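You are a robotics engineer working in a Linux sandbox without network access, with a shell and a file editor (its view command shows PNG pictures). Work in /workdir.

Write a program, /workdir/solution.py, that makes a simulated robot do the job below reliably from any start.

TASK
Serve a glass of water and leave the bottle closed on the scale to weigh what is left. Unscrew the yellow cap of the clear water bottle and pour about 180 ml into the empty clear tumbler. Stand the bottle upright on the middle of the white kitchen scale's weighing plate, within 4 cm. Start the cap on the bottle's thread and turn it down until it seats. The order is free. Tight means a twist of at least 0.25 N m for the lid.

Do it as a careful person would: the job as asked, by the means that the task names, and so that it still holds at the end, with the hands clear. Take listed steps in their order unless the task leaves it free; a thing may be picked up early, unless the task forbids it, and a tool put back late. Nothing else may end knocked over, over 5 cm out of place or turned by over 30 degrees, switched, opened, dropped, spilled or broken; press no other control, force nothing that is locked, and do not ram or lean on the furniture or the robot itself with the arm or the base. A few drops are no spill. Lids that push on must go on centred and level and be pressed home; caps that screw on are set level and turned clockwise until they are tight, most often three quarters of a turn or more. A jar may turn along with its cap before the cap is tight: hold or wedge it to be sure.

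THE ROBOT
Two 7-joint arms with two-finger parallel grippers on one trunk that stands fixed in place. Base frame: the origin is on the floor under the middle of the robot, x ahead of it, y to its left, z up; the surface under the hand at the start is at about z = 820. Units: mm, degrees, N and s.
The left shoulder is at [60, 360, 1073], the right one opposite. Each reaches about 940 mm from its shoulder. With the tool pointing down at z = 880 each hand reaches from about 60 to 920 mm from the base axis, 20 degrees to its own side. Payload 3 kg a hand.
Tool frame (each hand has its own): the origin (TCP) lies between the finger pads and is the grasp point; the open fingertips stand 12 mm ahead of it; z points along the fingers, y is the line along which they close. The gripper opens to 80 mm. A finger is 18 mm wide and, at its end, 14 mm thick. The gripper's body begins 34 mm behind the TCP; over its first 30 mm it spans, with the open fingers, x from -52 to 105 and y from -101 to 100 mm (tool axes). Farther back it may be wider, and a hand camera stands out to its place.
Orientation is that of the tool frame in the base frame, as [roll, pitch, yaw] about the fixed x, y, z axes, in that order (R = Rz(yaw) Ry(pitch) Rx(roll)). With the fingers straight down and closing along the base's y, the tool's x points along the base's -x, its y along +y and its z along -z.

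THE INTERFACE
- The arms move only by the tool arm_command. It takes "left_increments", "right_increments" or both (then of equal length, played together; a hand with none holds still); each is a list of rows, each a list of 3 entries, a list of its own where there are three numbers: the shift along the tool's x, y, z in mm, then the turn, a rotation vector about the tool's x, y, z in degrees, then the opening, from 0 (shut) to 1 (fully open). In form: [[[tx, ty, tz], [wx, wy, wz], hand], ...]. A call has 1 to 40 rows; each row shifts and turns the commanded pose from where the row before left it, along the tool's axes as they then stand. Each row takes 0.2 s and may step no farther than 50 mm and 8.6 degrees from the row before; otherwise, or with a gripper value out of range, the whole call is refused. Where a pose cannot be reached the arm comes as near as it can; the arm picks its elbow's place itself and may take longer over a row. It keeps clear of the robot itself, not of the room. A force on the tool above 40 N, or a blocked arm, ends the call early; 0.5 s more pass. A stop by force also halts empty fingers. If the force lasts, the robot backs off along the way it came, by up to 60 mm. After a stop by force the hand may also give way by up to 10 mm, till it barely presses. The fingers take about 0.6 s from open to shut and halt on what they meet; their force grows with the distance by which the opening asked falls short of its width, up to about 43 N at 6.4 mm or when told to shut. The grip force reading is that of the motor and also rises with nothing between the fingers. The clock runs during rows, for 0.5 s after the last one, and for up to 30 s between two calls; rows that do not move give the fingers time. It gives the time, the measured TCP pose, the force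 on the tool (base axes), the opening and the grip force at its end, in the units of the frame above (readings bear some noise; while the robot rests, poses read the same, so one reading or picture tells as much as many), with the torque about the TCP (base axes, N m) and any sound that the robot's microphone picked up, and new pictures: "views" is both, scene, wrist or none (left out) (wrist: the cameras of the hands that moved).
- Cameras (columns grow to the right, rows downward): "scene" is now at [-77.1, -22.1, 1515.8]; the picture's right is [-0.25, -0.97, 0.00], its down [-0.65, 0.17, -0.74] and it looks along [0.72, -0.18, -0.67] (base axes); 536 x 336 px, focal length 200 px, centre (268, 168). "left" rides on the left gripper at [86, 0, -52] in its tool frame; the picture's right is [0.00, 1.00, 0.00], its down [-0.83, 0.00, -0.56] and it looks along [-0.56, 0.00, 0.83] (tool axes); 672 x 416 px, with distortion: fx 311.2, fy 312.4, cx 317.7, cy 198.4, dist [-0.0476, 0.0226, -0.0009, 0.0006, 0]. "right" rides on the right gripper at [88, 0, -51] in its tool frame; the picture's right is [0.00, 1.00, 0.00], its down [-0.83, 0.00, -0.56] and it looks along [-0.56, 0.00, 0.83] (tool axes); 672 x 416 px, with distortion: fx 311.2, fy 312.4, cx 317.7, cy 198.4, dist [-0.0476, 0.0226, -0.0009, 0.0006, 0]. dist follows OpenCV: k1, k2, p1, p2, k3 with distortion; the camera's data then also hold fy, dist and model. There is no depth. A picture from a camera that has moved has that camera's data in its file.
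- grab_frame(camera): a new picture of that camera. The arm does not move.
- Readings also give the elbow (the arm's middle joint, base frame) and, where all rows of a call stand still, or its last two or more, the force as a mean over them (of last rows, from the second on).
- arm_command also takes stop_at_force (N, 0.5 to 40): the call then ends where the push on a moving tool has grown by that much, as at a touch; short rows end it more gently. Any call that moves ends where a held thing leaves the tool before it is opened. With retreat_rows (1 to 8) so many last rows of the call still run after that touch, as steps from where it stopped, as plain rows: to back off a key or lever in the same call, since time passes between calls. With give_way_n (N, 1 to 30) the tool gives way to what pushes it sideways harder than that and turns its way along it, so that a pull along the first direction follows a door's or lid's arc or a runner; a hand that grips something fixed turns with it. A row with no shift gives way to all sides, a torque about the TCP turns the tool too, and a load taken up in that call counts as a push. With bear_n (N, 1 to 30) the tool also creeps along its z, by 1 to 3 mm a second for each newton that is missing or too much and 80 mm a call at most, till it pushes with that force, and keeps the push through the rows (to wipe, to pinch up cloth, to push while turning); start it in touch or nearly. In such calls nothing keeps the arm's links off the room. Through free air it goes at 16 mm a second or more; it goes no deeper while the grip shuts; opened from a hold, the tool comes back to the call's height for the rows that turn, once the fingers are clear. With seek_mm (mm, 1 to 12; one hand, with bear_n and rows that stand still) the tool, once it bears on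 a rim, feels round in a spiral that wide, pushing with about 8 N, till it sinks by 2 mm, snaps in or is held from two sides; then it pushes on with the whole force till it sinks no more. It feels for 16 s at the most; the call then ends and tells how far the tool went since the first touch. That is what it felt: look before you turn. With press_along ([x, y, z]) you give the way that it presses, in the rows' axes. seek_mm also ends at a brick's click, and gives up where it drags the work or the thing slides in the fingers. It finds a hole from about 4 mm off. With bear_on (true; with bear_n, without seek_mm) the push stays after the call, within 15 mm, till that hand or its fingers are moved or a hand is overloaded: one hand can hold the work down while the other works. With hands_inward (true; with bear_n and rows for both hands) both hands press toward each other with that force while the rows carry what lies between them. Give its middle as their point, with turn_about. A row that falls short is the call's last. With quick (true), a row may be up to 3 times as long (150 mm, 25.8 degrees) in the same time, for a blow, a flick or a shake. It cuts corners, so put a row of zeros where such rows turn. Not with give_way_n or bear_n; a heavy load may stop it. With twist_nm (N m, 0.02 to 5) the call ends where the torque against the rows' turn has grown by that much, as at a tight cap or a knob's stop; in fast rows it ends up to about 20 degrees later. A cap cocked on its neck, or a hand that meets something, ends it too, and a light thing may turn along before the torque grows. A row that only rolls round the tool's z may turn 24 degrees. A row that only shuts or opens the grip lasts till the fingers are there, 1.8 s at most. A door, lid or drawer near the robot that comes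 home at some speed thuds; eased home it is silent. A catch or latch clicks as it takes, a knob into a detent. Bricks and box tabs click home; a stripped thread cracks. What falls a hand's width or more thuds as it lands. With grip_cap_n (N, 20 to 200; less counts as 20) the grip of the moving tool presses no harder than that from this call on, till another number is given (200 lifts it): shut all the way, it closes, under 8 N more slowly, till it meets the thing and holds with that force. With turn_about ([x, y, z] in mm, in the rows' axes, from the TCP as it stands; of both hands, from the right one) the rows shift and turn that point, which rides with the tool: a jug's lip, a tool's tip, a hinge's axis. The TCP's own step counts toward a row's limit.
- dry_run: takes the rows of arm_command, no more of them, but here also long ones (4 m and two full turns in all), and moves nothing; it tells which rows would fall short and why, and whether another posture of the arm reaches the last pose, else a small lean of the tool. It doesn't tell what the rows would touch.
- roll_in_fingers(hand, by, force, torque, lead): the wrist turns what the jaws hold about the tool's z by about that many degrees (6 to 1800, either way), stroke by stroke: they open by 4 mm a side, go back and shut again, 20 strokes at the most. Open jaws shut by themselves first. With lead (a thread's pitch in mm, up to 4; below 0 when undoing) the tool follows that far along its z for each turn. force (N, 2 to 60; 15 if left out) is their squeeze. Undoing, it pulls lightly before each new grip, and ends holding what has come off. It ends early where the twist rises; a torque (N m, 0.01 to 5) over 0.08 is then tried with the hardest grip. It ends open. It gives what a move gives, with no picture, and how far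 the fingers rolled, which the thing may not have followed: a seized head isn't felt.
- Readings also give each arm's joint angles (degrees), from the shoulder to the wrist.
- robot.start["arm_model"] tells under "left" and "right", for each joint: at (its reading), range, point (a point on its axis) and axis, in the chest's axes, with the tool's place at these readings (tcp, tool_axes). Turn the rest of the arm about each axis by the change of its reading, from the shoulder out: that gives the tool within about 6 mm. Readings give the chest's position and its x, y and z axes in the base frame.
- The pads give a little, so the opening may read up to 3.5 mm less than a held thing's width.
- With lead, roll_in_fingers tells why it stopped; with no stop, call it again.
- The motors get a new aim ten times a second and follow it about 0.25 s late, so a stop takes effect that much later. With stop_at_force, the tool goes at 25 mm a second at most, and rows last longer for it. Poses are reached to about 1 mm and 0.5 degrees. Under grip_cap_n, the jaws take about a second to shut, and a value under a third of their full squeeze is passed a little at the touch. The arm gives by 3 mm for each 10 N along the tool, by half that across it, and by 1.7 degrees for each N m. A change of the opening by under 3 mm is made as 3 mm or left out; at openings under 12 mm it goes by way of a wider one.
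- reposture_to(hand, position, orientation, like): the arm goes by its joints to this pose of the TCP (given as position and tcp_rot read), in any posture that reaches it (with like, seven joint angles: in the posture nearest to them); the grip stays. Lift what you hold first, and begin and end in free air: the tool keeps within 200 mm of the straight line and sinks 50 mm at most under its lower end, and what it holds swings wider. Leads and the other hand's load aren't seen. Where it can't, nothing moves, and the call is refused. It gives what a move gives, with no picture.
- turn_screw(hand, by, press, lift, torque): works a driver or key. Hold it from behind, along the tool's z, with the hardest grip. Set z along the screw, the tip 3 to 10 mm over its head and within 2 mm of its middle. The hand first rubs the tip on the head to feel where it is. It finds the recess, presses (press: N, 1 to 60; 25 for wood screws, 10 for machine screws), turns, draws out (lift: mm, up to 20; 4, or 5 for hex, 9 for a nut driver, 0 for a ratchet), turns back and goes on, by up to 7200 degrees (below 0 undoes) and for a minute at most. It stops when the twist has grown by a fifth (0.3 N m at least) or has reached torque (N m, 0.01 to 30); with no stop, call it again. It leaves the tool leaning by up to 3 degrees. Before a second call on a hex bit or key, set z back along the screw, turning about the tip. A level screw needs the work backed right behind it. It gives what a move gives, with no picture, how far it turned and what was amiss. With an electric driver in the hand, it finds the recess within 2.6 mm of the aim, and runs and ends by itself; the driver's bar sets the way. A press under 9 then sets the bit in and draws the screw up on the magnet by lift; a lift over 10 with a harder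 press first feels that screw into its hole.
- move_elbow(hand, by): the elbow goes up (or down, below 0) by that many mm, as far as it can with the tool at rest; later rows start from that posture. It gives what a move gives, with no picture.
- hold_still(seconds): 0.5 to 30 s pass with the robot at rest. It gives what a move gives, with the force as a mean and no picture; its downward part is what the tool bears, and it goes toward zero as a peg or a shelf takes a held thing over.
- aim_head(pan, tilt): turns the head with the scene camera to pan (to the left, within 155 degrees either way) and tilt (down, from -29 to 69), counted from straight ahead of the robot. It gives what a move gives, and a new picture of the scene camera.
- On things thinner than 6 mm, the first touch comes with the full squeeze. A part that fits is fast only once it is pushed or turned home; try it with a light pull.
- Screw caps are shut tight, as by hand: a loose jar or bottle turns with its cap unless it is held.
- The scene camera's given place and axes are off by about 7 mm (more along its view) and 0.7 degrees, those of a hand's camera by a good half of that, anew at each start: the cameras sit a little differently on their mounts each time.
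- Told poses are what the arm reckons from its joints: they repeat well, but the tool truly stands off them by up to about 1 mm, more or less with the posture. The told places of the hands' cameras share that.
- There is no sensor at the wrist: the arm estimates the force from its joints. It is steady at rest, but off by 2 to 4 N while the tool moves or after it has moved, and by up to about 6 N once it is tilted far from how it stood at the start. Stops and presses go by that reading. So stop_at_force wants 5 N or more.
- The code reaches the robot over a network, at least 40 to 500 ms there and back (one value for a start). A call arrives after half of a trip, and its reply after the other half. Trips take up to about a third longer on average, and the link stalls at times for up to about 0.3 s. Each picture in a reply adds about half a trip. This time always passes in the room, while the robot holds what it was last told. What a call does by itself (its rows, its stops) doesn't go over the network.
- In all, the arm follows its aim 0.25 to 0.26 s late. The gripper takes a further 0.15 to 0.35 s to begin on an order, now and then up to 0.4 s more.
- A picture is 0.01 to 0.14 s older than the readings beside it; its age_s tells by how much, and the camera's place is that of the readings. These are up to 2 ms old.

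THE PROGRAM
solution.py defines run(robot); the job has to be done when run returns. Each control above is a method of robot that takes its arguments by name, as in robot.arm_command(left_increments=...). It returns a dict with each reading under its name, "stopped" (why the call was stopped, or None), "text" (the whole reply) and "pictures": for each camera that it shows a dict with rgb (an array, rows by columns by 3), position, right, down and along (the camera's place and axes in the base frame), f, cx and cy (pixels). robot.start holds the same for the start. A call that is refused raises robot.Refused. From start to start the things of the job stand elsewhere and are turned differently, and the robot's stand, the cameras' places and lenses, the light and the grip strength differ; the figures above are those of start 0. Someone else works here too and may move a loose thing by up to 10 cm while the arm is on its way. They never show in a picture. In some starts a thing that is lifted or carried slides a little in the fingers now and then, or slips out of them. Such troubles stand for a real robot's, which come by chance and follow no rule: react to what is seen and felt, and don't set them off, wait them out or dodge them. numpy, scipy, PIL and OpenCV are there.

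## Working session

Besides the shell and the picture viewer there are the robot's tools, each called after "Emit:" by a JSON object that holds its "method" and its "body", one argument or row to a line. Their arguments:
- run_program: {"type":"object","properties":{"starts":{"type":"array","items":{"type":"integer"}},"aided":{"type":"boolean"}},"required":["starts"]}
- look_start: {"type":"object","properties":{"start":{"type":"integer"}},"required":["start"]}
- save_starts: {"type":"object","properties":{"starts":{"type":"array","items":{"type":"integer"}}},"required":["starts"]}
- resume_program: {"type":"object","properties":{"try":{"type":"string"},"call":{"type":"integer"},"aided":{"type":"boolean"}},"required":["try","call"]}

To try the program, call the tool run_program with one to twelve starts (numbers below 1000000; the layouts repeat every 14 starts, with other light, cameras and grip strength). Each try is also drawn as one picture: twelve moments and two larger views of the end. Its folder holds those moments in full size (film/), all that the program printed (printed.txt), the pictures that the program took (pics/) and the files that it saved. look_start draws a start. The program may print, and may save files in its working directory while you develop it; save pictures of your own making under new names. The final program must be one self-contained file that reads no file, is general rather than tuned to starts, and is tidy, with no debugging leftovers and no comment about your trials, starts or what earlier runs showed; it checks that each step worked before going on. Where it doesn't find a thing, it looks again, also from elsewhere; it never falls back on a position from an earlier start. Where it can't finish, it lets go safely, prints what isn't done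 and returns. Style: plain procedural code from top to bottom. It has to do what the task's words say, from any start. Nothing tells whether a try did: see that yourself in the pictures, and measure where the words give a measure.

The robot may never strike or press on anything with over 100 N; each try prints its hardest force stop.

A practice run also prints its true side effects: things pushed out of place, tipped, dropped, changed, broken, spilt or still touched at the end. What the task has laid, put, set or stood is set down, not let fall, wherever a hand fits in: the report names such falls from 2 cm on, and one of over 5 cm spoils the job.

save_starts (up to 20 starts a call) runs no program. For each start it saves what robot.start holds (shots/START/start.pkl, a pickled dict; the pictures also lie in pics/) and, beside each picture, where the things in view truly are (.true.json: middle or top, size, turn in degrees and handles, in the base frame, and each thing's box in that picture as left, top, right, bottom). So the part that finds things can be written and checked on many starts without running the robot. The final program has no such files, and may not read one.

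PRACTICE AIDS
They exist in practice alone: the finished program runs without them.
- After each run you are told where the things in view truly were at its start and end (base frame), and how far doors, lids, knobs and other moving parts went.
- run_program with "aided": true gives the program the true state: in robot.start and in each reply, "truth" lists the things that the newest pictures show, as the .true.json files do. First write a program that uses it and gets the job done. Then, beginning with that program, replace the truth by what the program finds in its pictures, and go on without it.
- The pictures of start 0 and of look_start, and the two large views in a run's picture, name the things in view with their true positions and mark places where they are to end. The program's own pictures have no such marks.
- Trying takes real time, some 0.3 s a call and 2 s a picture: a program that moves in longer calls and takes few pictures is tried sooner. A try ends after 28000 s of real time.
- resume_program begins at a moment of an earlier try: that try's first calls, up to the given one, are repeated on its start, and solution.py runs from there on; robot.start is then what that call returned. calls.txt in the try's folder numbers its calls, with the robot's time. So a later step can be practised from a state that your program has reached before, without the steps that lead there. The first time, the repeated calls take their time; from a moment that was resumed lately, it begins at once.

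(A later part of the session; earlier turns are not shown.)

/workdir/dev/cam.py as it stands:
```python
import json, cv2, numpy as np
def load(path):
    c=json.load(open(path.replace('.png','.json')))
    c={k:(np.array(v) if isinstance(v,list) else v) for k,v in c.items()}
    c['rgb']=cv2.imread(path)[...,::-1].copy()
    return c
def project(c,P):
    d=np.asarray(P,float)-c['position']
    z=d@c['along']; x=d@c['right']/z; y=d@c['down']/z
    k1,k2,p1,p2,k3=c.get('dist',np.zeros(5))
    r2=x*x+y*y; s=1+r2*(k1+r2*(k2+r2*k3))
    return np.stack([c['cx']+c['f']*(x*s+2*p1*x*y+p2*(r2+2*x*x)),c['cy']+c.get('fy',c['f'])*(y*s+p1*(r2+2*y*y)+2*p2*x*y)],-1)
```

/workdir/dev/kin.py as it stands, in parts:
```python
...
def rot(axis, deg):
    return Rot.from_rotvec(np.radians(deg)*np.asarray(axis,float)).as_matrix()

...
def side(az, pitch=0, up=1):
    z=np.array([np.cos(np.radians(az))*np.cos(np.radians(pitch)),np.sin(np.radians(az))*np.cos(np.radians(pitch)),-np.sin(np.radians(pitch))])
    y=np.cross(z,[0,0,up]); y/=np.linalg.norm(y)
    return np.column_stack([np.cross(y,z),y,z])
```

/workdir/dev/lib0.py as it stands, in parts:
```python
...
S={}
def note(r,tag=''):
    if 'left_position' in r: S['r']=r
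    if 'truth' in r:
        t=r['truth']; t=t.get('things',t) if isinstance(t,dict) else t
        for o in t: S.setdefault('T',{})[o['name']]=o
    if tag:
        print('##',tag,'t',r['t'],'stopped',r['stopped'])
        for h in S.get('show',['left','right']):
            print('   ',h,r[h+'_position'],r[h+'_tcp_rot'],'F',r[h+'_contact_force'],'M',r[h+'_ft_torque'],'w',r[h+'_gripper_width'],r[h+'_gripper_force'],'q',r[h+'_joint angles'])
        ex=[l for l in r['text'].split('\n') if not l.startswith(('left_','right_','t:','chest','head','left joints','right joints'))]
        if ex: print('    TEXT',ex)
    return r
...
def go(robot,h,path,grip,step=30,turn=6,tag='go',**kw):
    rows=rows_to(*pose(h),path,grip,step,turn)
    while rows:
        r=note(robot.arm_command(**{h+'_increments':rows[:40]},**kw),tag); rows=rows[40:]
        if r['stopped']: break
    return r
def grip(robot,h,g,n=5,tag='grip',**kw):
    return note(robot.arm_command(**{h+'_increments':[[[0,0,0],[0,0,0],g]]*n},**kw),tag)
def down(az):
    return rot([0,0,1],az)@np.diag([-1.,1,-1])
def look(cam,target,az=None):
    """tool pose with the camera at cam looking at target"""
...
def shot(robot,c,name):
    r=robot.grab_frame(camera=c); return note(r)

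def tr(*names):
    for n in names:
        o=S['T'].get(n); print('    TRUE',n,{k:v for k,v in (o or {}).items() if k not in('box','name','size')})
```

Emit:
{"method": "resume_program", "body": {
  "try": "runs/003_start0",
  "call": 27,
  "aided": true
}}

```text
start 0: the program ran to its end; ended at 218 s after 62 calls; force stops 0; side effects: water is still touched; water/cap is still touched; picture: runs/004_start0/film.png
truly, at the start (base frame, mm): water bottle middle [799.0, 206.0, 926.0], turned -73.0 degrees; tumbler middle [826.0, 82.0, 866.0], turned 58.0 degrees; kitchen scale pan top [747.0, -180.0, 838.0], turned -90.0 degrees; kitchen scale tare button middle [643.0, -235.0, 839.0], slid to -0.0 (shut 0.0, open 2.0); lid middle [799.0, 206.0, 1030.0], turned -73.0 degrees; kitchen scale middle [729.0, -180.0, 829.0], turned -90.0 degrees; sponge middle [679.0, 320.0, 836.0]
truly, at the end (base frame, mm): water bottle middle [800.0, 211.0, 1062.0], turned -79.0 degrees; tumbler middle [826.0, 82.0, 866.0], turned 58.0 degrees; kitchen scale pan top [747.0, -180.0, 838.0], turned -90.0 degrees; lid middle [790.0, -52.0, 1019.0], turned 134.0 degrees; kitchen scale middle [729.0, -180.0, 829.0], turned -90.0 degrees; sponge middle [679.0, 320.0, 836.0]; spray bottle middle [849.0, 440.0, 955.0], turned -120.0 degrees; spray bottle trigger middle [868.0, 471.0, 1045.0], turned to -0.0 degrees (shut 0.0, open 20.0); kitchen scale tare button middle [643.0, -235.0, 839.0], slid to -0.0 (shut 0.0, open 2.0); top chest drawer middle [718.0, 100.0, 696.0], slid to 0.0 (shut 0.0, open 343.0)
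truly, parts that move: kitchen scale tare button slides from 0 (shut) to 2 (open) mm: -0 at the start, -0 to -0 on the way, -0 at the end; spray bottle trigger turns from 0 (shut) to 20 (open) degrees: -0 at the start, -0 to -0 on the way, -0 at the end; top chest drawer slides from 0 (shut) to 343 (open) mm: 0 at the start, 0 to 0 on the way, 0 at the end; second chest drawer slides from 0 (shut) to 343 (open) mm: 0 at the start, 0 to 0 on the way, 0 at the end
1.1, -0.5, -3.0] M [0.53, 0.34, -0.31] w 59.8 42.5 q [27.6, 36.1, -9.2, 106.2, -134.0, 57.2, -102.2]
    right [789.7, -53.1, 1022.5] [-179.9, 25.8, -106.3] F [-0.9, 0.3, -0.1] M [-0.03, -0.25, -0.09] w 30.4 42.4 q [9.0, 40.7, 14.6, 72.6, 14.2, 53.0, -61.9]
    TRUE water bottle {'centre': [796.0, 194.0, 949.0], 'yaw': -97.0, 'tilt': 80, 'foot_top_z': [897.0, 1001.0]}
    TRUE tumbler {'centre': [826.0, 82.0, 866.0], 'yaw': 58.0, 'tilt': 0, 'foot_top_z': [820.0, 912.0]}
## tilt 82 t 195.6 stopped None
    left [787.7, 204.5, 950.8] [-90.3, -8.0, -72.6] F [0.5, -0.4, -3.2] M [0.31, 0.32, -0.47] w 59.8 42.5 q [26.3, 35.5, -7.9, 106.5, -134.4, 57.6, -104.6]
    right [789.6, -53.1, 1022.6] [-179.9, 25.8, -106.3] F [-1.3, 0.8, 0.9] M [-0.11, -0.22, -0.12] w 30.4 42.1 q [9.0, 40.7, 14.6, 72.6, 14.2, 53.0, -61.9]
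    TRUE water bottle {'centre': [796.0, 195.0, 952.0], 'yaw': -101.0, 'tilt': 82, 'foot_top_z': [903.0, 1000.0]}
    TRUE tumbler {'centre': [826.0, 82.0, 866.0], 'yaw': 58.0, 'tilt': 0, 'foot_top_z': [820.0, 912.0]}
## tilt 84 t 202.0 stopped None
    left [787.8, 204.7, 955.4] [-90.2, -6.0, -72.6] F [-0.1, 0.1, -3.7] M [0.37, 0.27, -0.49] w 59.8 42.8 q [26.6, 35.0, -8.3, 106.6, -134.3, 57.4, -106.7]
    right [789.6, -53.1, 1022.5] [-179.9, 25.8, -106.3] F [-1.3, 0.8, 0.8] M [-0.11, -0.23, -0.11] w 30.4 42.3 q [9.0, 40.7, 14.6, 72.6, 14.2, 53.0, -61.9]
    TRUE water bottle {'centre': [796.0, 195.0, 956.0], 'yaw': -108.0, 'tilt': 84, 'foot_top_z': [911.0, 1001.0]}
    TRUE tumbler {'centre': [826.0, 82.0, 866.0], 'yaw': 58.0, 'tilt': 0, 'foot_top_z': [820.0, 912.0]}
## tilt 86 t 208.4 stopped None
    left [786.9, 204.6, 959.5] [-90.0, -4.0, -72.6] F [-0.5, -0.2, -2.0] M [0.41, 0.34, -0.55] w 59.8 42.6 q [27.0, 34.5, -8.7, 107.0, -134.3, 57.4, -108.9]
    right [789.6, -53.1, 1022.6] [-179.9, 25.8, -106.3] F [-1.4, 0.8, 1.5] M [-0.13, -0.22, -0.1] w 30.4 42.5 q [9.0, 40.7, 14.6, 72.6, 14.2, 53.0, -61.9]
    TRUE water bottle {'centre': [795.0, 195.0, 960.0], 'yaw': -119.0, 'tilt': 86, 'foot_top_z': [919.0, 1001.0]}
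    TRUE tumbler {'centre': [826.0, 82.0, 866.0], 'yaw': 58.0, 'tilt': 0, 'foot_top_z': [820.0, 912.0]}
## go t 217.3 stopped None
    left [794.8, 209.8, 1050.9] [-117.8, -84.2, -46.8] F [0.9, 0.4, -2.9] M [0.36, 0.37, -0.29] w 59.8 42.8 q [15.6, 24.6, 1.4, 106.7, -134.5, 48.6, -38.1]
    right [789.6, -53.2, 1022.5] [-179.9, 25.8, -106.3] F [-1.6, 1.0, 0.3] M [-0.09, -0.25, -0.09] w 30.4 41.8 q [9.0, 40.7, 14.6, 72.6, 14.2, 53.0, -61.9]
```

```bash
cd /workdir; ls runs
```

```text
002_start0
003_start0
004_start0
```

```bash
cd /workdir; ls -la --time-style=full-iso runs/004_start0 runs/004_start0/pics | cut -c30- | head -20; tail -36 runs/004_start0/calls.txt | tr '\n' ';'; head -12 runs/004_start0/printed.txt | cut -c1-1200; ls runs/004_start0/pics | grep png | tr '\n' ' '; grep -c . runs/004_start0/printed.txt; grep -i -E 'sound|TEXT' runs/004_start0/printed.txt | head;  python3 - <<'E'
import glob,cv2,numpy as np
fs=sorted(glob.glob('runs/004_start0/pics/*right.png'))
print(len(fs))
ims=[]
for f in fs[-29:]:
    im=cv2.imread(f)[110:330,220:420][::-1,::-1]
    im=np.clip(im*1.5,0,255).astype(np.uint8); im=cv2.resize(im,None,fx=1.2,fy=1.2)
    cv2.putText(im,f[-13:-10],(5,15),0,.5,(0,255,255))
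    ims.append(im)
ims=ims[1:]
cv2.imwrite('z.png',np.vstack([np.hstack(ims[i:i+7]) for i in range(0,28,7)]))
E
```

```text
096 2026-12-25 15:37:35.070980763 +0000 .
096 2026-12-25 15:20:05.939027878 +0000 ..
974 1970-01-01 00:00:00.000000000 +0000 calls.txt
096 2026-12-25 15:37:35.062980763 +0000 film
427 1970-01-01 00:00:00.000000000 +0000 film.png
096 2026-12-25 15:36:47.719297670 +0000 pics
951 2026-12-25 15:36:44.926063867 +0000 printed.txt
863 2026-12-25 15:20:05.946226081 +0000 solution.py



96 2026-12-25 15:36:47.719297670 +0000 .
96 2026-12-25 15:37:35.070980763 +0000 ..
95 1970-01-01 00:00:00.000000000 +0000 038_scene.json
62 1970-01-01 00:00:00.000000000 +0000 038_scene.png
75 1970-01-01 00:00:00.000000000 +0000 045_right.json
15 1970-01-01 00:00:00.000000000 +0000 045_right.png
75 1970-01-01 00:00:00.000000000 +0000 047_right.json
54 161.4 s hold_still;55 161.7 s grab_frame;56 163.4 s arm_command;57 163.7 s grab_frame;58 167.6 s hold_still;59 167.9 s grab_frame;60 169.7 s arm_command;61 170.0 s grab_frame;62 174.0 s hold_still;63 174.2 s grab_frame;64 176.1 s arm_command;65 176.4 s grab_frame;66 180.3 s hold_still;67 180.5 s grab_frame;68 182.6 s arm_command;69 182.9 s grab_frame;70 187.0 s hold_still;71 187.2 s grab_frame;72 189.0 s arm_command;73 189.3 s grab_frame;74 193.3 s hold_still;75 193.6 s grab_frame;76 195.6 s arm_command;77 195.8 s grab_frame;78 199.8 s hold_still;79 200.1 s grab_frame;80 202.0 s arm_command;81 202.3 s grab_frame;82 206.2 s hold_still;83 206.5 s grab_frame;84 208.4 s arm_command;85 208.7 s grab_frame;86 212.6 s hold_still;87 213.0 s grab_frame;88 217.3 s arm_command;89 217.6 s grab_frame;## start t 109.6 stopped None
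    left [742.7, -179.1, 933.2] [-179.3, -87.5, -15.7] F [1.7, -3.0, 2.9] M [0.43, 0.71, 0.09] w 59.8 43.2 q [32.4, 56.9, 13.6, 71.7, -144.3, 46.2, -37.8]
    right [747.1, -181.9, 1100.3] [179.6, -0.3, 15.2] F [-0.6, -0.5, -0.9] M [0.1, -0.02, -0.08] w 30.4 42.4 q [1.4, 30.7, 18.5, 72.4, -10.0, 78.0, -175.7]
[{'name': 'water bottle', 'centre': [748.0, -180.0, 944.0], 'size': [64.0, 64.0, 213.0], 'yaw': -109.0, 'tilt': 0, 'foot_top_z': [838.0, 1051.0]}, {'name': 'tumbler', 'centre': [826.0, 82.0, 866.0], 'size': [80.0, 78.0, 92.0], 'yaw': 58.0, 'tilt': 0, 'foot_top_z': [820.0, 912.0]}, {'name': 'kitchen scale pan', 'top': [747.0, -180.0, 838.0], 'size': [146.0, 140.0], 'yaw': -90.0}, {'name': 'lid', 'centre': [748.0, -182.0, 1096.0], 'size': [32.0, 32.0, 13.0], 'yaw': -107.0, 'tilt': 0, 'foot_top_z': [1090.0, 1103.0]}, {'name': 'kitchen scale', 'centre': [729.0, -180.0, 829.0], 'size': [170.0, 220.0, 18.0], 'yaw': -90.0, 'tilt': 0, 'foot_top_z': [820.0, 838.0]}, {'name': 'kitchen scale tare button', 'centre': [643.0, -235.0, 839.0], 'handles': [[643.0, -235.0, 841.0]], 'moves': 'slides', 'axis': [0.0, 0.0, -1.0], 'now': -0.0, 'shut_open': [0.0, 2.0]}, {'name': 'top chest drawer', 'centre': [718.0, 100.0, 696.0], 'handles': [[547.0, 327.0, 715.0], [547.0, -127.0, 715.0]], 'moves': 'slides', 'axis': [-1.0, 0.0, 0.0], 'now': 0.0, 'shut_open': [0.0, 343.0]}]
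## go t 114.7 stopped None
    left [742.7, -179.1, 933.3] [-178.6, -87.5, -16.4] F [1.9, -2.8, 2.8] M [0.45, 0.59, 0.07] w 59.8 42.8 q [32.4, 56.9, 13.6, 71.7, -144.3, 46.3, -37.8]
    right [650.1, -399.3, 1180.2] [179.8, -0.1, -104.8] F [-1.7, 0.2, 0.4] M [-0.02, -0.17, -0.01] w 30.4 42.7 q [-6.1, 5.4, 2.4, 95.7, -0.3, 79.2, -78.8]
## go t 117.2 stopped None
    left [742.6, -179.8, 1062.4] [-177.4, -87.5, -17.6] F [0.1, -2.7, -4.3] M [0.38, 0.3, -0.02] w 59.8 43.0 q [31.4, 45.2, 13.6, 73.8, -135.6, 39.0, -46.9]
    right [650.6, -399.9, 1179.7] [179.8, -0.1, -104.7] F [-1.0, -0.3, 0.0] M [-0.03, -0.1, -0.01] w 30.4 42.3 q [-6.1, 5.4, 2.4, 95.6, -0.3, 79.2, -79.0]
## go t 122.1 stopped None
    left [795.2, 210.4, 1064.5] [-178.6, -87.3, 13.5] F [0.0, -1.2, -2.8] M [0.46, 0.27, -0.24] w 59.8 42.8 q [14.6, 23.3, 2.1, 106.6, -134.8, 47.2, -33.8]
038_scene.png 045_right.png 047_right.png 049_right.png 052_right.png 054_right.png 056_right.png 059_right.png 061_right.png 063_right.png 066_right.png 068_right.png 070_right.png 073_right.png 075_right.png 077_right.png 080_right.png 082_right.png 084_right.png 086_right.png 089_right.png 091_right.png 093_right.png 095_right.png 098_right.png 100_right.png 102_right.png 104_right.png 107_right.png 109_right.png 89
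29
```

View /workdir/z.png

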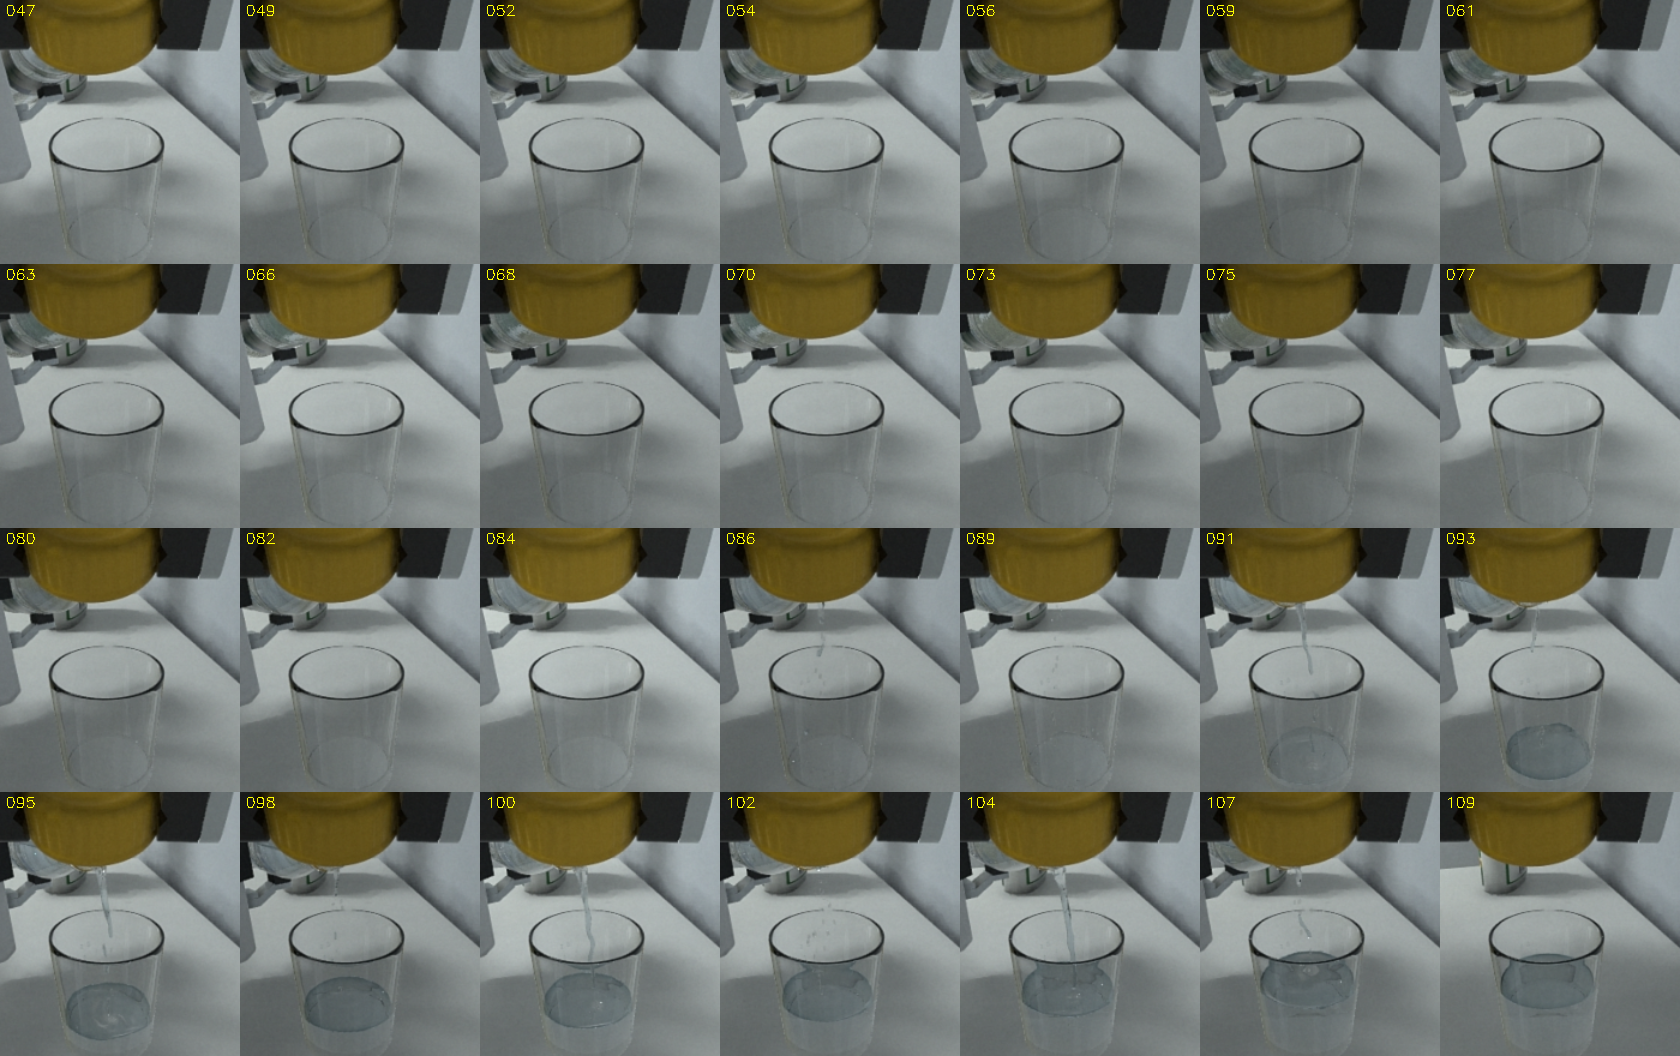

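```bash
cd /workdir; python3 - <<'E'
import pickle,cv2,numpy as np
rows=[]
for i in [0,1,4,8,9,13]:
    P=pickle.load(open(f'shots/{i}/start.pkl','rb'))['pictures']
    r=[]
    for c in ['left','right']:
        im=P[c]['rgb']; im=np.clip(im*(220/np.percentile(im,97)),0,255).astype(np.uint8)
        r+= [im[270:400,115:245],im[270:400,415:565]]
    rows.append(cv2.resize(np.hstack(r),None,fx=2,fy=2,interpolation=cv2.INTER_CUBIC))
cv2.imwrite('z.png',np.vstack(rows)[...,::-1])
from scipy.spatial.transform import Rotation as Rot
np.set_printoptions(precision=2,suppress=True)
for i in range(8):
    s=pickle.load(open(f'shots/{i}/start.pkl','rb'))
    for h in ['left','right']:
        c=s['pictures'][h]; R=Rot.from_euler('xyz',s[h+'_tcp_rot'],degrees=True).as_matrix()
        print(i,h,R.T@(c['position']-s[h+'_position']),R.T@c['along']*100,R.T@c['right']*100,c['f'],c['fy'],c['cx'],c['cy'],c['dist'])
E
```

```text
0 left [ 85.91   1.35 -51.15] [-56.26   0.1   82.68] [  0.13 100.    -0.03] 311.2 312.4 317.7 198.4 [-0.05  0.02 -0.    0.    0.  ]
0 right [ 87.4    0.75 -51.5 ] [-56.2    0.18  82.71] [  0.18 100.    -0.09] 311.2 312.4 317.7 198.4 [-0.05  0.02 -0.    0.    0.  ]
1 left [ 85.7    1.05 -51.4 ] [-56.28   0.15  82.66] [  0.1  100.    -0.11] 311.2 312.4 317.7 198.4 [-0.05  0.02 -0.    0.    0.  ]
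1 right [ 86.3    0.55 -52.3 ] [-56.3    0.19  82.65] [  0.12 100.    -0.15] 311.2 312.4 317.7 198.4 [-0.05  0.02 -0.    0.    0.  ]
2 left [ 85.41   0.75 -51.65] [-56.25  -0.12  82.69] [ -0.12 100.     0.05] 311.2 312.4 317.7 198.4 [-0.05  0.02 -0.    0.    0.  ]
2 right [ 86.2   0.5 -52.2] [-56.24  -0.08  82.69] [ -0.11 100.     0.02] 311.2 312.4 317.7 198.4 [-0.05  0.02 -0.    0.    0.  ]
3 left [ 85.1   0.3 -51.3] [-56.23   0.04  82.7 ] [ -0.01 100.    -0.05] 311.2 312.4 317.7 198.4 [-0.05  0.02 -0.    0.    0.  ]
3 right [ 85.81   0.31 -52.25] [-56.28   0.1   82.67] [  0.04 100.    -0.1 ] 311.2 312.4 317.7 198.4 [-0.05  0.02 -0.    0.    0.  ]
4 left [ 85.8    1.05 -51.3 ] [-56.23   0.02  82.7 ] [  0.08 100.     0.03] 311.2 312.4 317.7 198.4 [-0.05  0.02 -0.    0.    0.  ]
4 right [ 86.4   0.7 -52.3] [-56.24  -0.05  82.68] [ -0.04 100.     0.04] 311.2 312.4 317.7 198.4 [-0.05  0.02 -0.    0.    0.  ]
5 left [ 85.6    1.15 -51.  ] [-56.27  -0.05  82.67] [  0.03 100.     0.08] 311.2 312.4 317.7 198.4 [-0.05  0.02 -0.    0.    0.  ]
5 right [ 86.4   0.5 -52. ] [-56.24  -0.02  82.69] [ -0.08 100.    -0.03] 311.2 312.4 317.7 198.4 [-0.05  0.02 -0.    0.    0.  ]
6 left [ 85.3   1.2 -51.2] [-56.32  -0.1   82.63] [ -0.06 100.     0.08] 311.2 312.4 317.7 198.4 [-0.05  0.02 -0.    0.    0.  ]
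6 right [ 86.2   0.5 -52.1] [-56.33  -0.17  82.63] [ -0.09 100.     0.14] 311.2 312.4 317.7 198.4 [-0.05  0.02 -0.    0.    0.  ]
7 left [ 87.6   -0.65 -51.2 ] [-56.27  -0.19  82.66] [ -0.02 100.     0.21] 311.2 312.4 317.7 198.4 [-0.05  0.02 -0.    0.    0.  ]
7 right [ 86.3  -0.6 -51.5] [-56.22  -0.16  82.69] [ -0.03 100.     0.16] 311.2 312.4 317.7 198.4 [-0.05  0.02 -0.    0.    0.  ]
```

View /workdir/z.png

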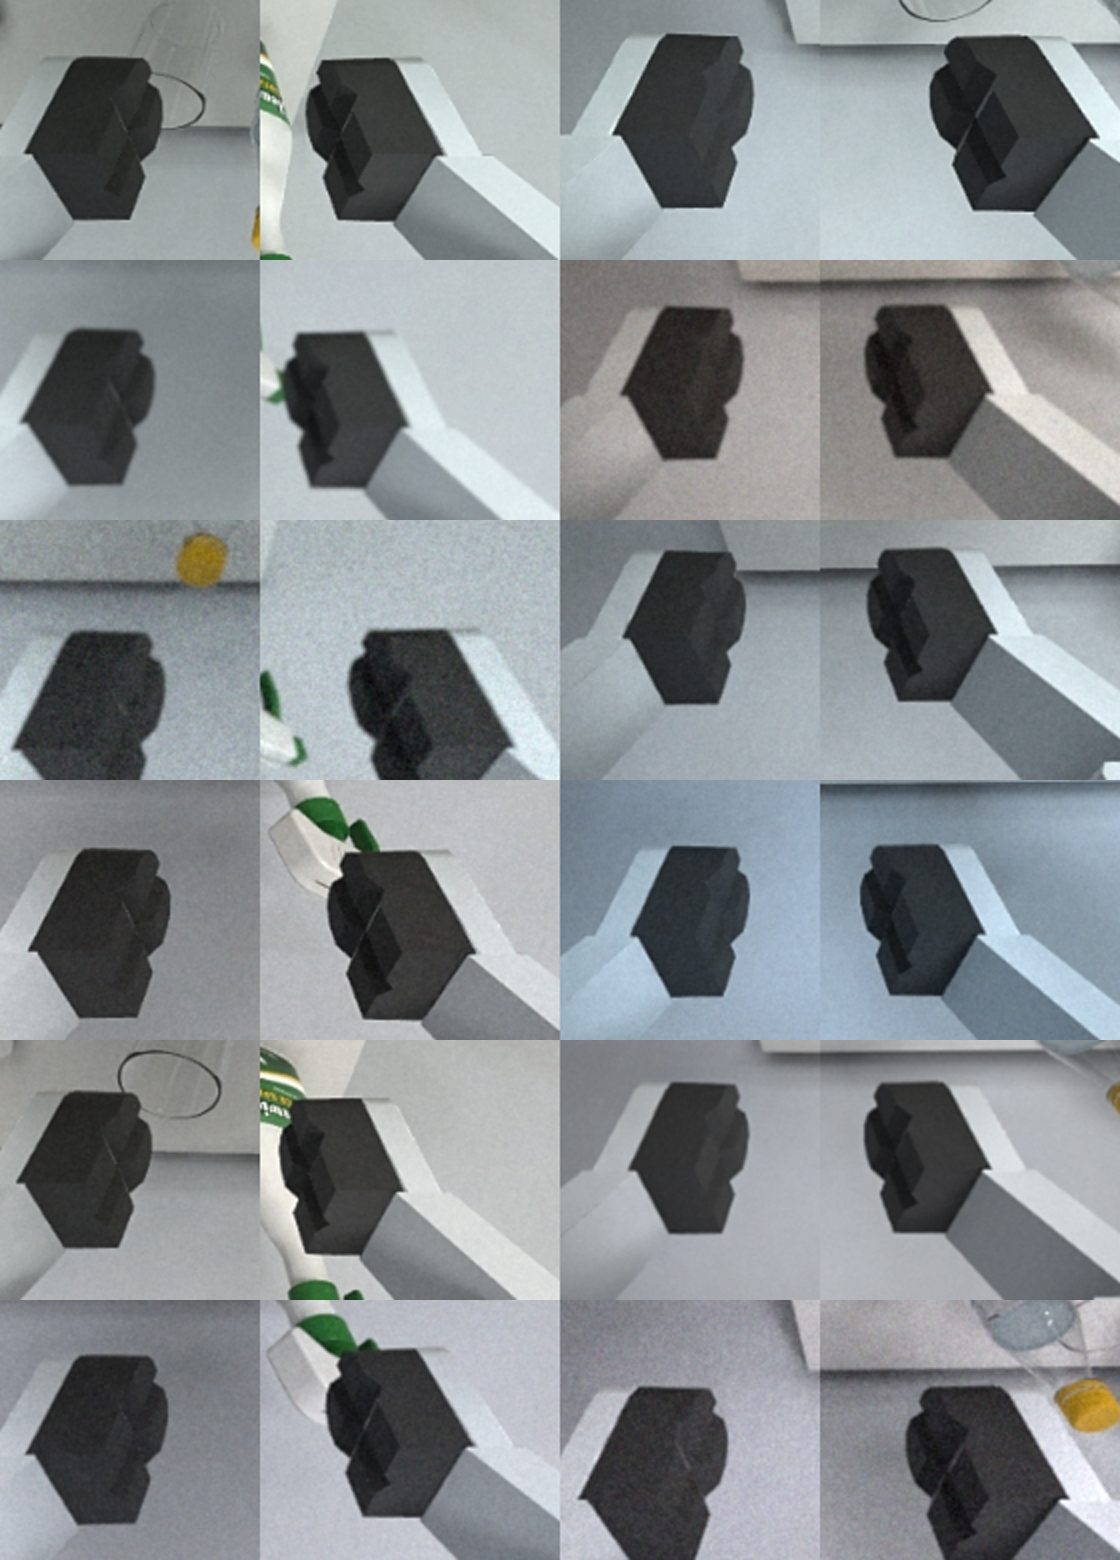

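```bash
cd /workdir/dev; cat > t3.py <<'E'
from cam import *
from kin import *
import pickle, itertools
from scipy.optimize import least_squares
np.set_printoptions(precision=2,suppress=True,linewidth=200)
def moved(c,x):
    C=np.column_stack([c['right'],c['down'],c['along']])
    C2=C@Rot.from_rotvec(x[3:],degrees=True).as_matrix()
    return {**c,'position':c['position']+C@x[:3],'right':C2[:,0],'down':C2[:,1],'along':C2[:,2]}
for i in range(10):
    s=pickle.load(open(f'../shots/{i}/start.pkl','rb'))
    for h in ['left','right']:
        c=s['pictures'][h]; T=json.load(open(f'../shots/{i}/pics/000_{h}.true.json'))['things']
        T=[o for o in T if 'box' in o and 'size' in o and o['name'] in('lid','water bottle','tumbler','kitchen scale')]
        def res(x):
            r=[]
            for o in T:
                P=np.array(list(itertools.product([-.5,.5],repeat=3)))*o['size']@rot([0,0,1],o['yaw']).T+o['centre']
                u=project(moved(c,x),P); r+=list(np.r_[u.min(0),u.max(0)]-o['box'])
            return np.array(r)
        print(i,h,[o['name'][:3] for o in T],res(np.zeros(6)).round(0))
E
python3 t3.py
```

```text
0 left ['wat', 'tum', 'lid', 'kit'] [-20.  -6.   5.  17. -12.  -9.   8.   2.  -4.  -3.   4.  -0.  -7.  -5.   7.  -2.]
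0 right ['wat', 'tum', 'lid', 'kit'] [-10.  -3.  14.  21. -20.  -6.  -0.   7. -19.  -2. -15.   2.  -8.   3.  -7.   3.]
1 left ['wat', 'tum', 'lid'] [-16.  -9.  10.  28. -11.  -8.   9.   3.  -6.  -5.   5.   2.]
1 right ['wat', 'tum', 'lid'] [-8. -6. 27. 20. -6. -6.  1.  4. -4. -1.  6.  4.]
2 left ['wat', 'tum', 'lid', 'kit'] [-24.  -8.   5.  21.  -8. -11.   7.   3.  -8.  -6.   1.  -1.  -8.  -7.   5.  -2.]
2 right ['wat', 'tum', 'kit'] [  1.  -5. 122.  45. -11. -10.  15.  12.  -1.  -1.   5.   2.]
3 left ['wat', 'tum', 'lid', 'kit'] [-25.  -9.  10.  27.   1.  -8.   7.   4.  -4.  -4.   8.   4. -28.  -5.   8.  -0.]
3 right ['wat', 'tum', 'lid', 'kit'] [ -7.  -8.  21.  21. -13.  -9.   6.   2. -11.  -6.   1.   2.  -2.  -2.  -0.  -2.]
4 left ['wat', 'tum', 'lid', 'kit'] [-21. -10.   4.  18.  -9. -10.   7.  -1.  -5.  -9.   2.  -3.  -2.  -6.   6.  -4.]
4 right ['wat', 'tum', 'lid', 'kit'] [-10.  -7.  55.  33.  -5.  -8.   2.   6.  -6.  -1.  12.  10.  -4.  -2.   1.   1.]
5 left ['wat', 'tum', 'lid'] [-25.  -5.   5.  35.  -8.  -6.   6.   7.  -2.   1.   3.   9.]
5 right ['wat', 'tum', 'lid'] [-10.  -5.  38.  25. -11.  -6.   9.   5.  -7.  -3.   6.   5.]
6 left ['wat', 'tum', 'lid'] [-40.  -5.   6.  30. -10. -17.  11.   3.  -8.  -2.   7.   4.]
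6 right ['wat', 'tum', 'lid'] [-0. -6. 46. 22. -3. -8.  4.  4.  1. -2. 14.  3.]
7 left ['wat', 'tum', 'lid', 'kit'] [-16.  -6.   7.  24. -21.  -6.   9.   4.  -4.  -2.   5.   4.  -8.  -3.   6.   1.]
7 right ['wat', 'tum', 'lid', 'kit'] [ -9. -11.  35.  22. -11. -11.   5.   3.  -4.  -5.   9.   4.  -7.  -8.  -1.  -3.]
8 left ['wat', 'tum', 'lid', 'kit'] [-26.  -7.   7.  23.  -7.  -5.   6.   2.  -5.  -4.   6.   2. -13.  -1.   7.  -0.]
8 right ['wat', 'tum', 'lid', 'kit'] [ -0.  -9.  38.  19. -11. -12.  15.  -2.  -1.  -6.   7.   2.  -1.  -8.   3.  -3.]
9 left ['wat', 'tum', 'lid', 'kit'] [-15.  -7.   8.  23.  -1.  -4.   5.   2.  -1.  -2.   9.   4.  -8.  -2.   9.   2.]
9 right ['wat', 'tum', 'lid', 'kit'] [-9. -7. 33. 24. -7. -4. 10.  3. -3. -3.  8.  5. -4. -2. -1.  1.]
```

```bash
cd /workdir/dev; cat > t3.py <<'E'
from cam import *
from kin import *
import pickle, itertools
from scipy.optimize import least_squares
from scipy import ndimage as ni
np.set_printoptions(precision=2,suppress=True,linewidth=200)
def moved(c,x):
    C=np.column_stack([c['right'],c['down'],c['along']])
    C2=C@Rot.from_rotvec(x[3:],degrees=True).as_matrix()
    return {**c,'position':c['position']+C@x[:3],'right':C2[:,0],'down':C2[:,1],'along':C2[:,2]}
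a=np.linspace(0,2*np.pi,48,endpoint=False)
def ring(r,z): return np.column_stack([r*np.cos(a),r*np.sin(a),0*a+z])
def pts(o,g):
    n=o['name']; c=np.array(o['centre'])
    if n=='lid': P=np.vstack([ring(g[0],1023),ring(g[1],1036)])
    if n=='tumbler': P=np.vstack([ring(g[2],820),ring(g[3],g[4])])
    if n=='water bottle': P=np.vstack([ring(g[5],820),ring(32,g[6]),ring(32,953),ring(g[7],1033),ring(16,1017)])
    if n=='kitchen scale':
        P=np.vstack([ring(g[8],z)+[sx*(110-g[8]),sy*(85-g[8]),0] for sx in(-1,1) for sy in(-1,1) for z in (g[9],838)])
    if n=='kitchen scale tare button': P=ring(g[10],840)
    return P+[c[0],c[1],0]
V=[]
for i in range(20):
    s=pickle.load(open(f'../shots/{i}/start.pkl','rb'))
    for h in ['left','right']:
        c=s['pictures'][h]; T=json.load(open(f'../shots/{i}/pics/000_{h}.true.json'))['things']
        T=[o for o in T if 'box' in o and o['name'] in('lid','water bottle','tumbler','kitchen scale','kitchen scale tare button')]
        V.append((i,h,c,T))
def res(x,c,T,g):
    r=[]
    for o in T:
        u=project(moved(c,x),pts(o,g)); r+=list(np.r_[u.min(0),u.max(0)]-o['box'])
    return np.array(r)
g=np.array([16,16,33,40,912,26,828,13,20,822,9.])
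X=np.zeros((len(V),6)); sig=np.array([3,3,3,.4,.4,.4])
for it in range(4):
    for k,(i,h,c,T) in enumerate(V):
        X[k]=least_squares(lambda x:np.r_[res(x,c,T,g)/.7,x/sig],X[k],loss='soft_l1').x
    g=least_squares(lambda g:np.concatenate([res(X[k],c,T,g) for k,(i,h,c,T) in enumerate(V)]),g,loss='soft_l1').x
    print(g)
for k,(i,h,c,T) in enumerate(V[:20]): print(i,h,len(T),X[k],res(0*X[k],c,T,g).std().round(1),res(X[k],c,T,g).std().round(2))
print(X.std(0),X.mean(0))
E
python3 t3.py
```

```text
[ 14.22  15.93  33.82  40.2  913.56  28.43 826.49  -0.    23.12 833.07   9.25]
[ 14.3   15.78  33.85  40.19 913.56  28.41 826.44   0.    23.14 833.11   9.23]
[ 14.36  15.7   33.87  40.17 913.56  28.41 826.41   0.    23.15 833.14   9.23]
[ 14.45  15.59  33.89  40.14 913.55  28.4  826.37   0.    23.16 833.18   9.23]
0 left 5 [-0.84  0.62  1.47  0.19 -0.    0.04] 2.1 2.18
0 right 5 [-5.34  4.78  8.4  -0.17 -0.55 -0.07] 8.0 0.92
1 left 3 [ 1.39 -0.71 -2.34  0.07 -0.23 -0.01] 1.9 1.78
1 right 3 [-0.46  0.63 -1.71 -0.04  0.01  0.1 ] 0.9 0.67
2 left 5 [-3.24 -2.31  0.2   0.02 -0.01  0.25] 1.7 1.58
2 right 4 [-1.98  2.38 -9.89 -0.21  0.18  0.58] 14.3 10.83
3 left 5 [ 5.83  1.34 -4.09  0.27 -0.19 -0.04] 4.8 3.97
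3 right 5 [-1.52  0.07  7.1   0.2  -0.06  0.12] 3.1 2.21
4 left 5 [-6.52 -3.29  7.08  0.11  0.19  0.2 ] 2.5 1.0
4 right 5 [-0.7   2.04 -2.63  0.01  0.05  0.24] 1.6 0.77
5 left 4 [-0.04  4.43  0.79 -0.   -0.22 -0.31] 3.5 1.43
5 right 4 [-1.29 -0.42 -0.93 -0.32 -0.06  0.01] 1.5 0.72
6 left 3 [-0.25  2.52  1.04  0.3  -0.09 -0.03] 2.7 2.53
6 right 4 [ 0.47  0.09 -5.1   0.13  0.21  0.22] 2.9 0.41
7 left 5 [ 1.29  1.09 -1.41 -0.03 -0.11 -0.01] 3.5 3.14
7 right 5 [-1.94 -0.54 -9.86  0.48 -0.27  0.2 ] 2.4 0.65
8 left 5 [-0.6  -0.03  1.63  0.09  0.07 -0.14] 1.6 1.6
8 right 5 [-1.04 -3.13 -5.63  0.25 -0.09  0.15] 2.7 0.76
9 left 5 [ 2.04  0.25 -1.86  0.08  0.01 -0.56] 1.9 1.66
9 right 5 [ 0.1   0.45 -3.95 -0.19 -0.06 -0.07] 1.4 0.8
[3.5  2.25 4.72 0.22 0.37 0.23] [-1.11  0.53 -1.16  0.06  0.01  0.07]
```

```bash
cd /workdir/dev; python3 - <<'E'
s=open('lib0.py').read()
s=s.replace("import pickle","import pickle,time")
s=s.replace("print('##',tag,'t',r['t'],","print('##',tag,'t',r['t'],'wall',time.strftime('%M:%S'),")
s=s.replace("r=robot.grab_frame(camera=c); return note(r)","t=time.time(); r=robot.grab_frame(camera=c); print('   picture took %.1f'%(time.time()-t)); return note(r)")
open('lib0.py','w').write(s)
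E
cat > e4.py <<'E'
def run(robot):
    note(robot.start,'start')
    pan=np.array([747,-180,838.])
    go(robot,'right',[([600,-420,1150],down(60))],0,step=45,turn=8)
    R2=side(-15,2); g2=pan+[0,0,95]-R2[:,2]*4
    go(robot,'left',[(g2+[0,0,130],R2),(g2+[0,0,8],R2)],0,step=40)
    go(robot,'left',[(g2+[0,0,-5],R2)],0,step=3,stop_at_force=5)
    grip(robot,'left',1,1)
    go(robot,'right',[look([520,-360,1000],[660,-180,838])],0,step=45,turn=8)
    shot(robot,'right','f_right'); tr('water bottle','kitchen scale')
    grip(robot,'left',0,1)
    go(robot,'right',[([640,-330,1130],down(70)),([747.2,-181,1110],down(140)),([747.2,-181,1110],down(205))],0,step=45,turn=8)
    shot(robot,'right','f_right'); tr('water bottle','lid')
    S['show']=['right']
    go(robot,'right',[([747.2,-181,1068],down(205))],0)
    go(robot,'right',[([747.2,-181,1048],down(205))],0,step=2,stop_at_force=5)
    shot(robot,'right','f_right'); tr('water bottle','lid')
    for i in range(5):
        r=note(robot.arm_command(right_increments=[[[0,0,0],[0,0,8.5],0]]*7,bear_n=6,twist_nm=0.4),'turn')
        if r['stopped']: break
    shot(robot,'right','f_right'); tr('water bottle','lid')
    if not r['stopped']:
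        grip(robot,'right',0.55,1)
        note(robot.arm_command(right_increments=[[[0,0,0],[0,0,-24],0.55]]*8),'back')
        grip(robot,'right',0,1)
        for i in range(5):
            r=note(robot.arm_command(right_increments=[[[0,0,0.05],[0,0,5],0]]*7,twist_nm=0.4),'turn')
            if r['stopped']: break
    S['show']=['left','right']
    note(robot.hold_still(seconds=0.5),'still')
    shot(robot,'right','f_right'); tr('water bottle','lid')
    grip(robot,'right',0.55,1)
    shot(robot,'right','f_right'); tr('water bottle','lid')
E
cat kin.py lib0.py e4.py > ../solution.py
```

```text
(no output)
```

Emit:
{"method": "resume_program", "body": {
  "try": "runs/004_start0",
  "call": 88,
  "aided": true
}}

```text
start 0: the program ran to its end; ended at 274 s after 30 calls; force stops 0; side effects: water is still touched; picture: runs/005_start0/film.png
truly, at the start (base frame, mm): water bottle middle [799.0, 206.0, 926.0], turned -73.0 degrees; tumbler middle [826.0, 82.0, 866.0], turned 58.0 degrees; kitchen scale pan top [747.0, -180.0, 838.0], turned -90.0 degrees; kitchen scale tare button middle [643.0, -235.0, 839.0], slid to -0.0 (shut 0.0, open 2.0); lid middle [799.0, 206.0, 1030.0], turned -73.0 degrees; kitchen scale middle [729.0, -180.0, 829.0], turned -90.0 degrees; sponge middle [679.0, 320.0, 836.0]
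truly, at the end (base frame, mm): water bottle middle [749.0, -180.0, 945.0], turned -109.0 degrees; lid middle [747.0, -182.0, 1051.0], turned 161.0 degrees; kitchen scale middle [729.0, -180.0, 829.0], turned -90.0 degrees; top chest drawer middle [718.0, 100.0, 696.0], slid to 0.0 (shut 0.0, open 343.0)
truly, parts that move: kitchen scale tare button slides from 0 (shut) to 2 (open) mm: -0 at the start, -0 to -0 on the way, -0 at the end; top chest drawer slides from 0 (shut) to 343 (open) mm: 0 at the start, 0 to 0 on the way, 0 at the end; second chest drawer slides from 0 (shut) to 343 (open) mm: 0 at the start, 0 to 0 on the way, 0 at the end
stopped None
    right [747.0, -180.8, 1056.8] [179.7, 0.2, -79.7] F [-0.3, -0.1, -0.7] M [-0.02, 0.04, 0.1] w 44.5 0.1 q [5.8, 31.1, 11.8, 77.0, -6.1, 72.7, -82.4]
## grip t 258.9 wall 58:41 stopped None
    right [747.3, -180.4, 1057.9] [-179.9, 0.3, -80.0] F [2.0, 0.9, 2.3] M [-0.04, -0.14, 0.12] w 32.0 42.7 q [5.8, 30.9, 11.8, 77.3, -6.0, 72.3, -82.2]
## turn t 261.1 wall 58:46 stopped None
    right [747.4, -180.4, 1058.0] [179.9, 0.3, -115.4] F [2.5, -1.9, 3.0] M [0.22, -0.1, -0.01] w 32.0 43.6 q [9.5, 30.6, 6.8, 77.3, -3.3, 72.1, -48.3]
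## turn t 263.2 wall 58:51 stopped None
    right [747.5, -181.2, 1058.2] [179.9, 0.3, -150.2] F [1.4, 1.2, 3.4] M [-0.17, -0.21, -0.04] w 32.0 43.2 q [13.2, 30.3, 1.8, 77.5, -0.7, 71.8, -14.8]
## turn t 265.8 wall 58:57 stopped None
    right [747.5, -181.5, 1058.0] [180.0, 0.1, 174.7] F [1.3, -0.8, 6.4] M [0.0, 0.14, 0.07] w 32.0 42.6 q [17.0, 30.5, -3.3, 77.4, 1.7, 72.0, 19.0]
## turn t 268.2 wall 59:03 stopped None
    right [747.2, -181.7, 1057.7] [180.0, -0.2, 139.7] F [0.4, 0.6, 6.9] M [0.06, 0.1, 0.06] w 31.7 43.1 q [20.6, 30.8, -8.2, 77.1, 4.6, 72.6, 52.5]
## turn t 270.4 wall 59:08 stopped None
    right [747.1, -181.0, 1057.4] [-179.9, -0.2, 105.0] F [-0.8, 0.0, 6.7] M [-0.03, -0.11, 0.14] w 31.7 42.2 q [24.2, 31.2, -13.1, 77.1, 7.3, 72.7, 85.8]
## still t 271.7 wall 59:11 stopped None
    left [742.6, -179.1, 934.1] [-176.9, -87.7, -18.3] F [0.3, -3.4, 1.9] M [0.42, 0.65, -0.06] w 59.5 43.2 q [33.4, 56.6, 12.0, 71.7, -144.1, 45.8, -36.8]
    right [747.1, -180.9, 1057.4] [-179.9, -0.2, 104.9] F [-0.9, 0.5, 6.7] M [-0.09, -0.11, 0.1] w 31.7 42.8 q [24.3, 31.1, -13.1, 77.2, 7.2, 72.6, 85.9]
   picture took 1.8
    TRUE water bottle {'centre': [749.0, -180.0, 945.0], 'yaw': -109.0, 'tilt': 0, 'foot_top_z': [838.0, 1051.0]}
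    TRUE lid {'centre': [747.0, -182.0, 1051.0], 'yaw': 161.0, 'tilt': 21, 'foot_top_z': [1038.0, 1063.0]}
## grip t 273.7 wall 59:16 stopped None
    left [742.7, -178.8, 934.2] [179.8, -87.8, -15.0] F [-0.3, -2.1, 2.2] M [0.32, 0.71, 0.01] w 59.5 43.2 q [33.4, 56.5, 12.0, 71.8, -144.1, 45.9, -36.6]
    right [746.9, -181.0, 1057.5] [-179.8, -0.2, 104.9] F [-1.2, 0.9, -0.5] M [-0.15, -0.12, 0.08] w 43.7 0.0 q [24.3, 31.2, -13.1, 77.1, 7.3, 72.8, 85.9]
   picture took 1.5
    TRUE water bottle {'centre': [749.0, -180.0, 945.0], 'yaw': -109.0, 'tilt': 0, 'foot_top_z': [838.0, 1051.0]}
    TRUE lid {'centre': [747.0, -182.0, 1051.0], 'yaw': 161.0, 'tilt': 21, 'foot_top_z': [1039.0, 1064.0]}
```

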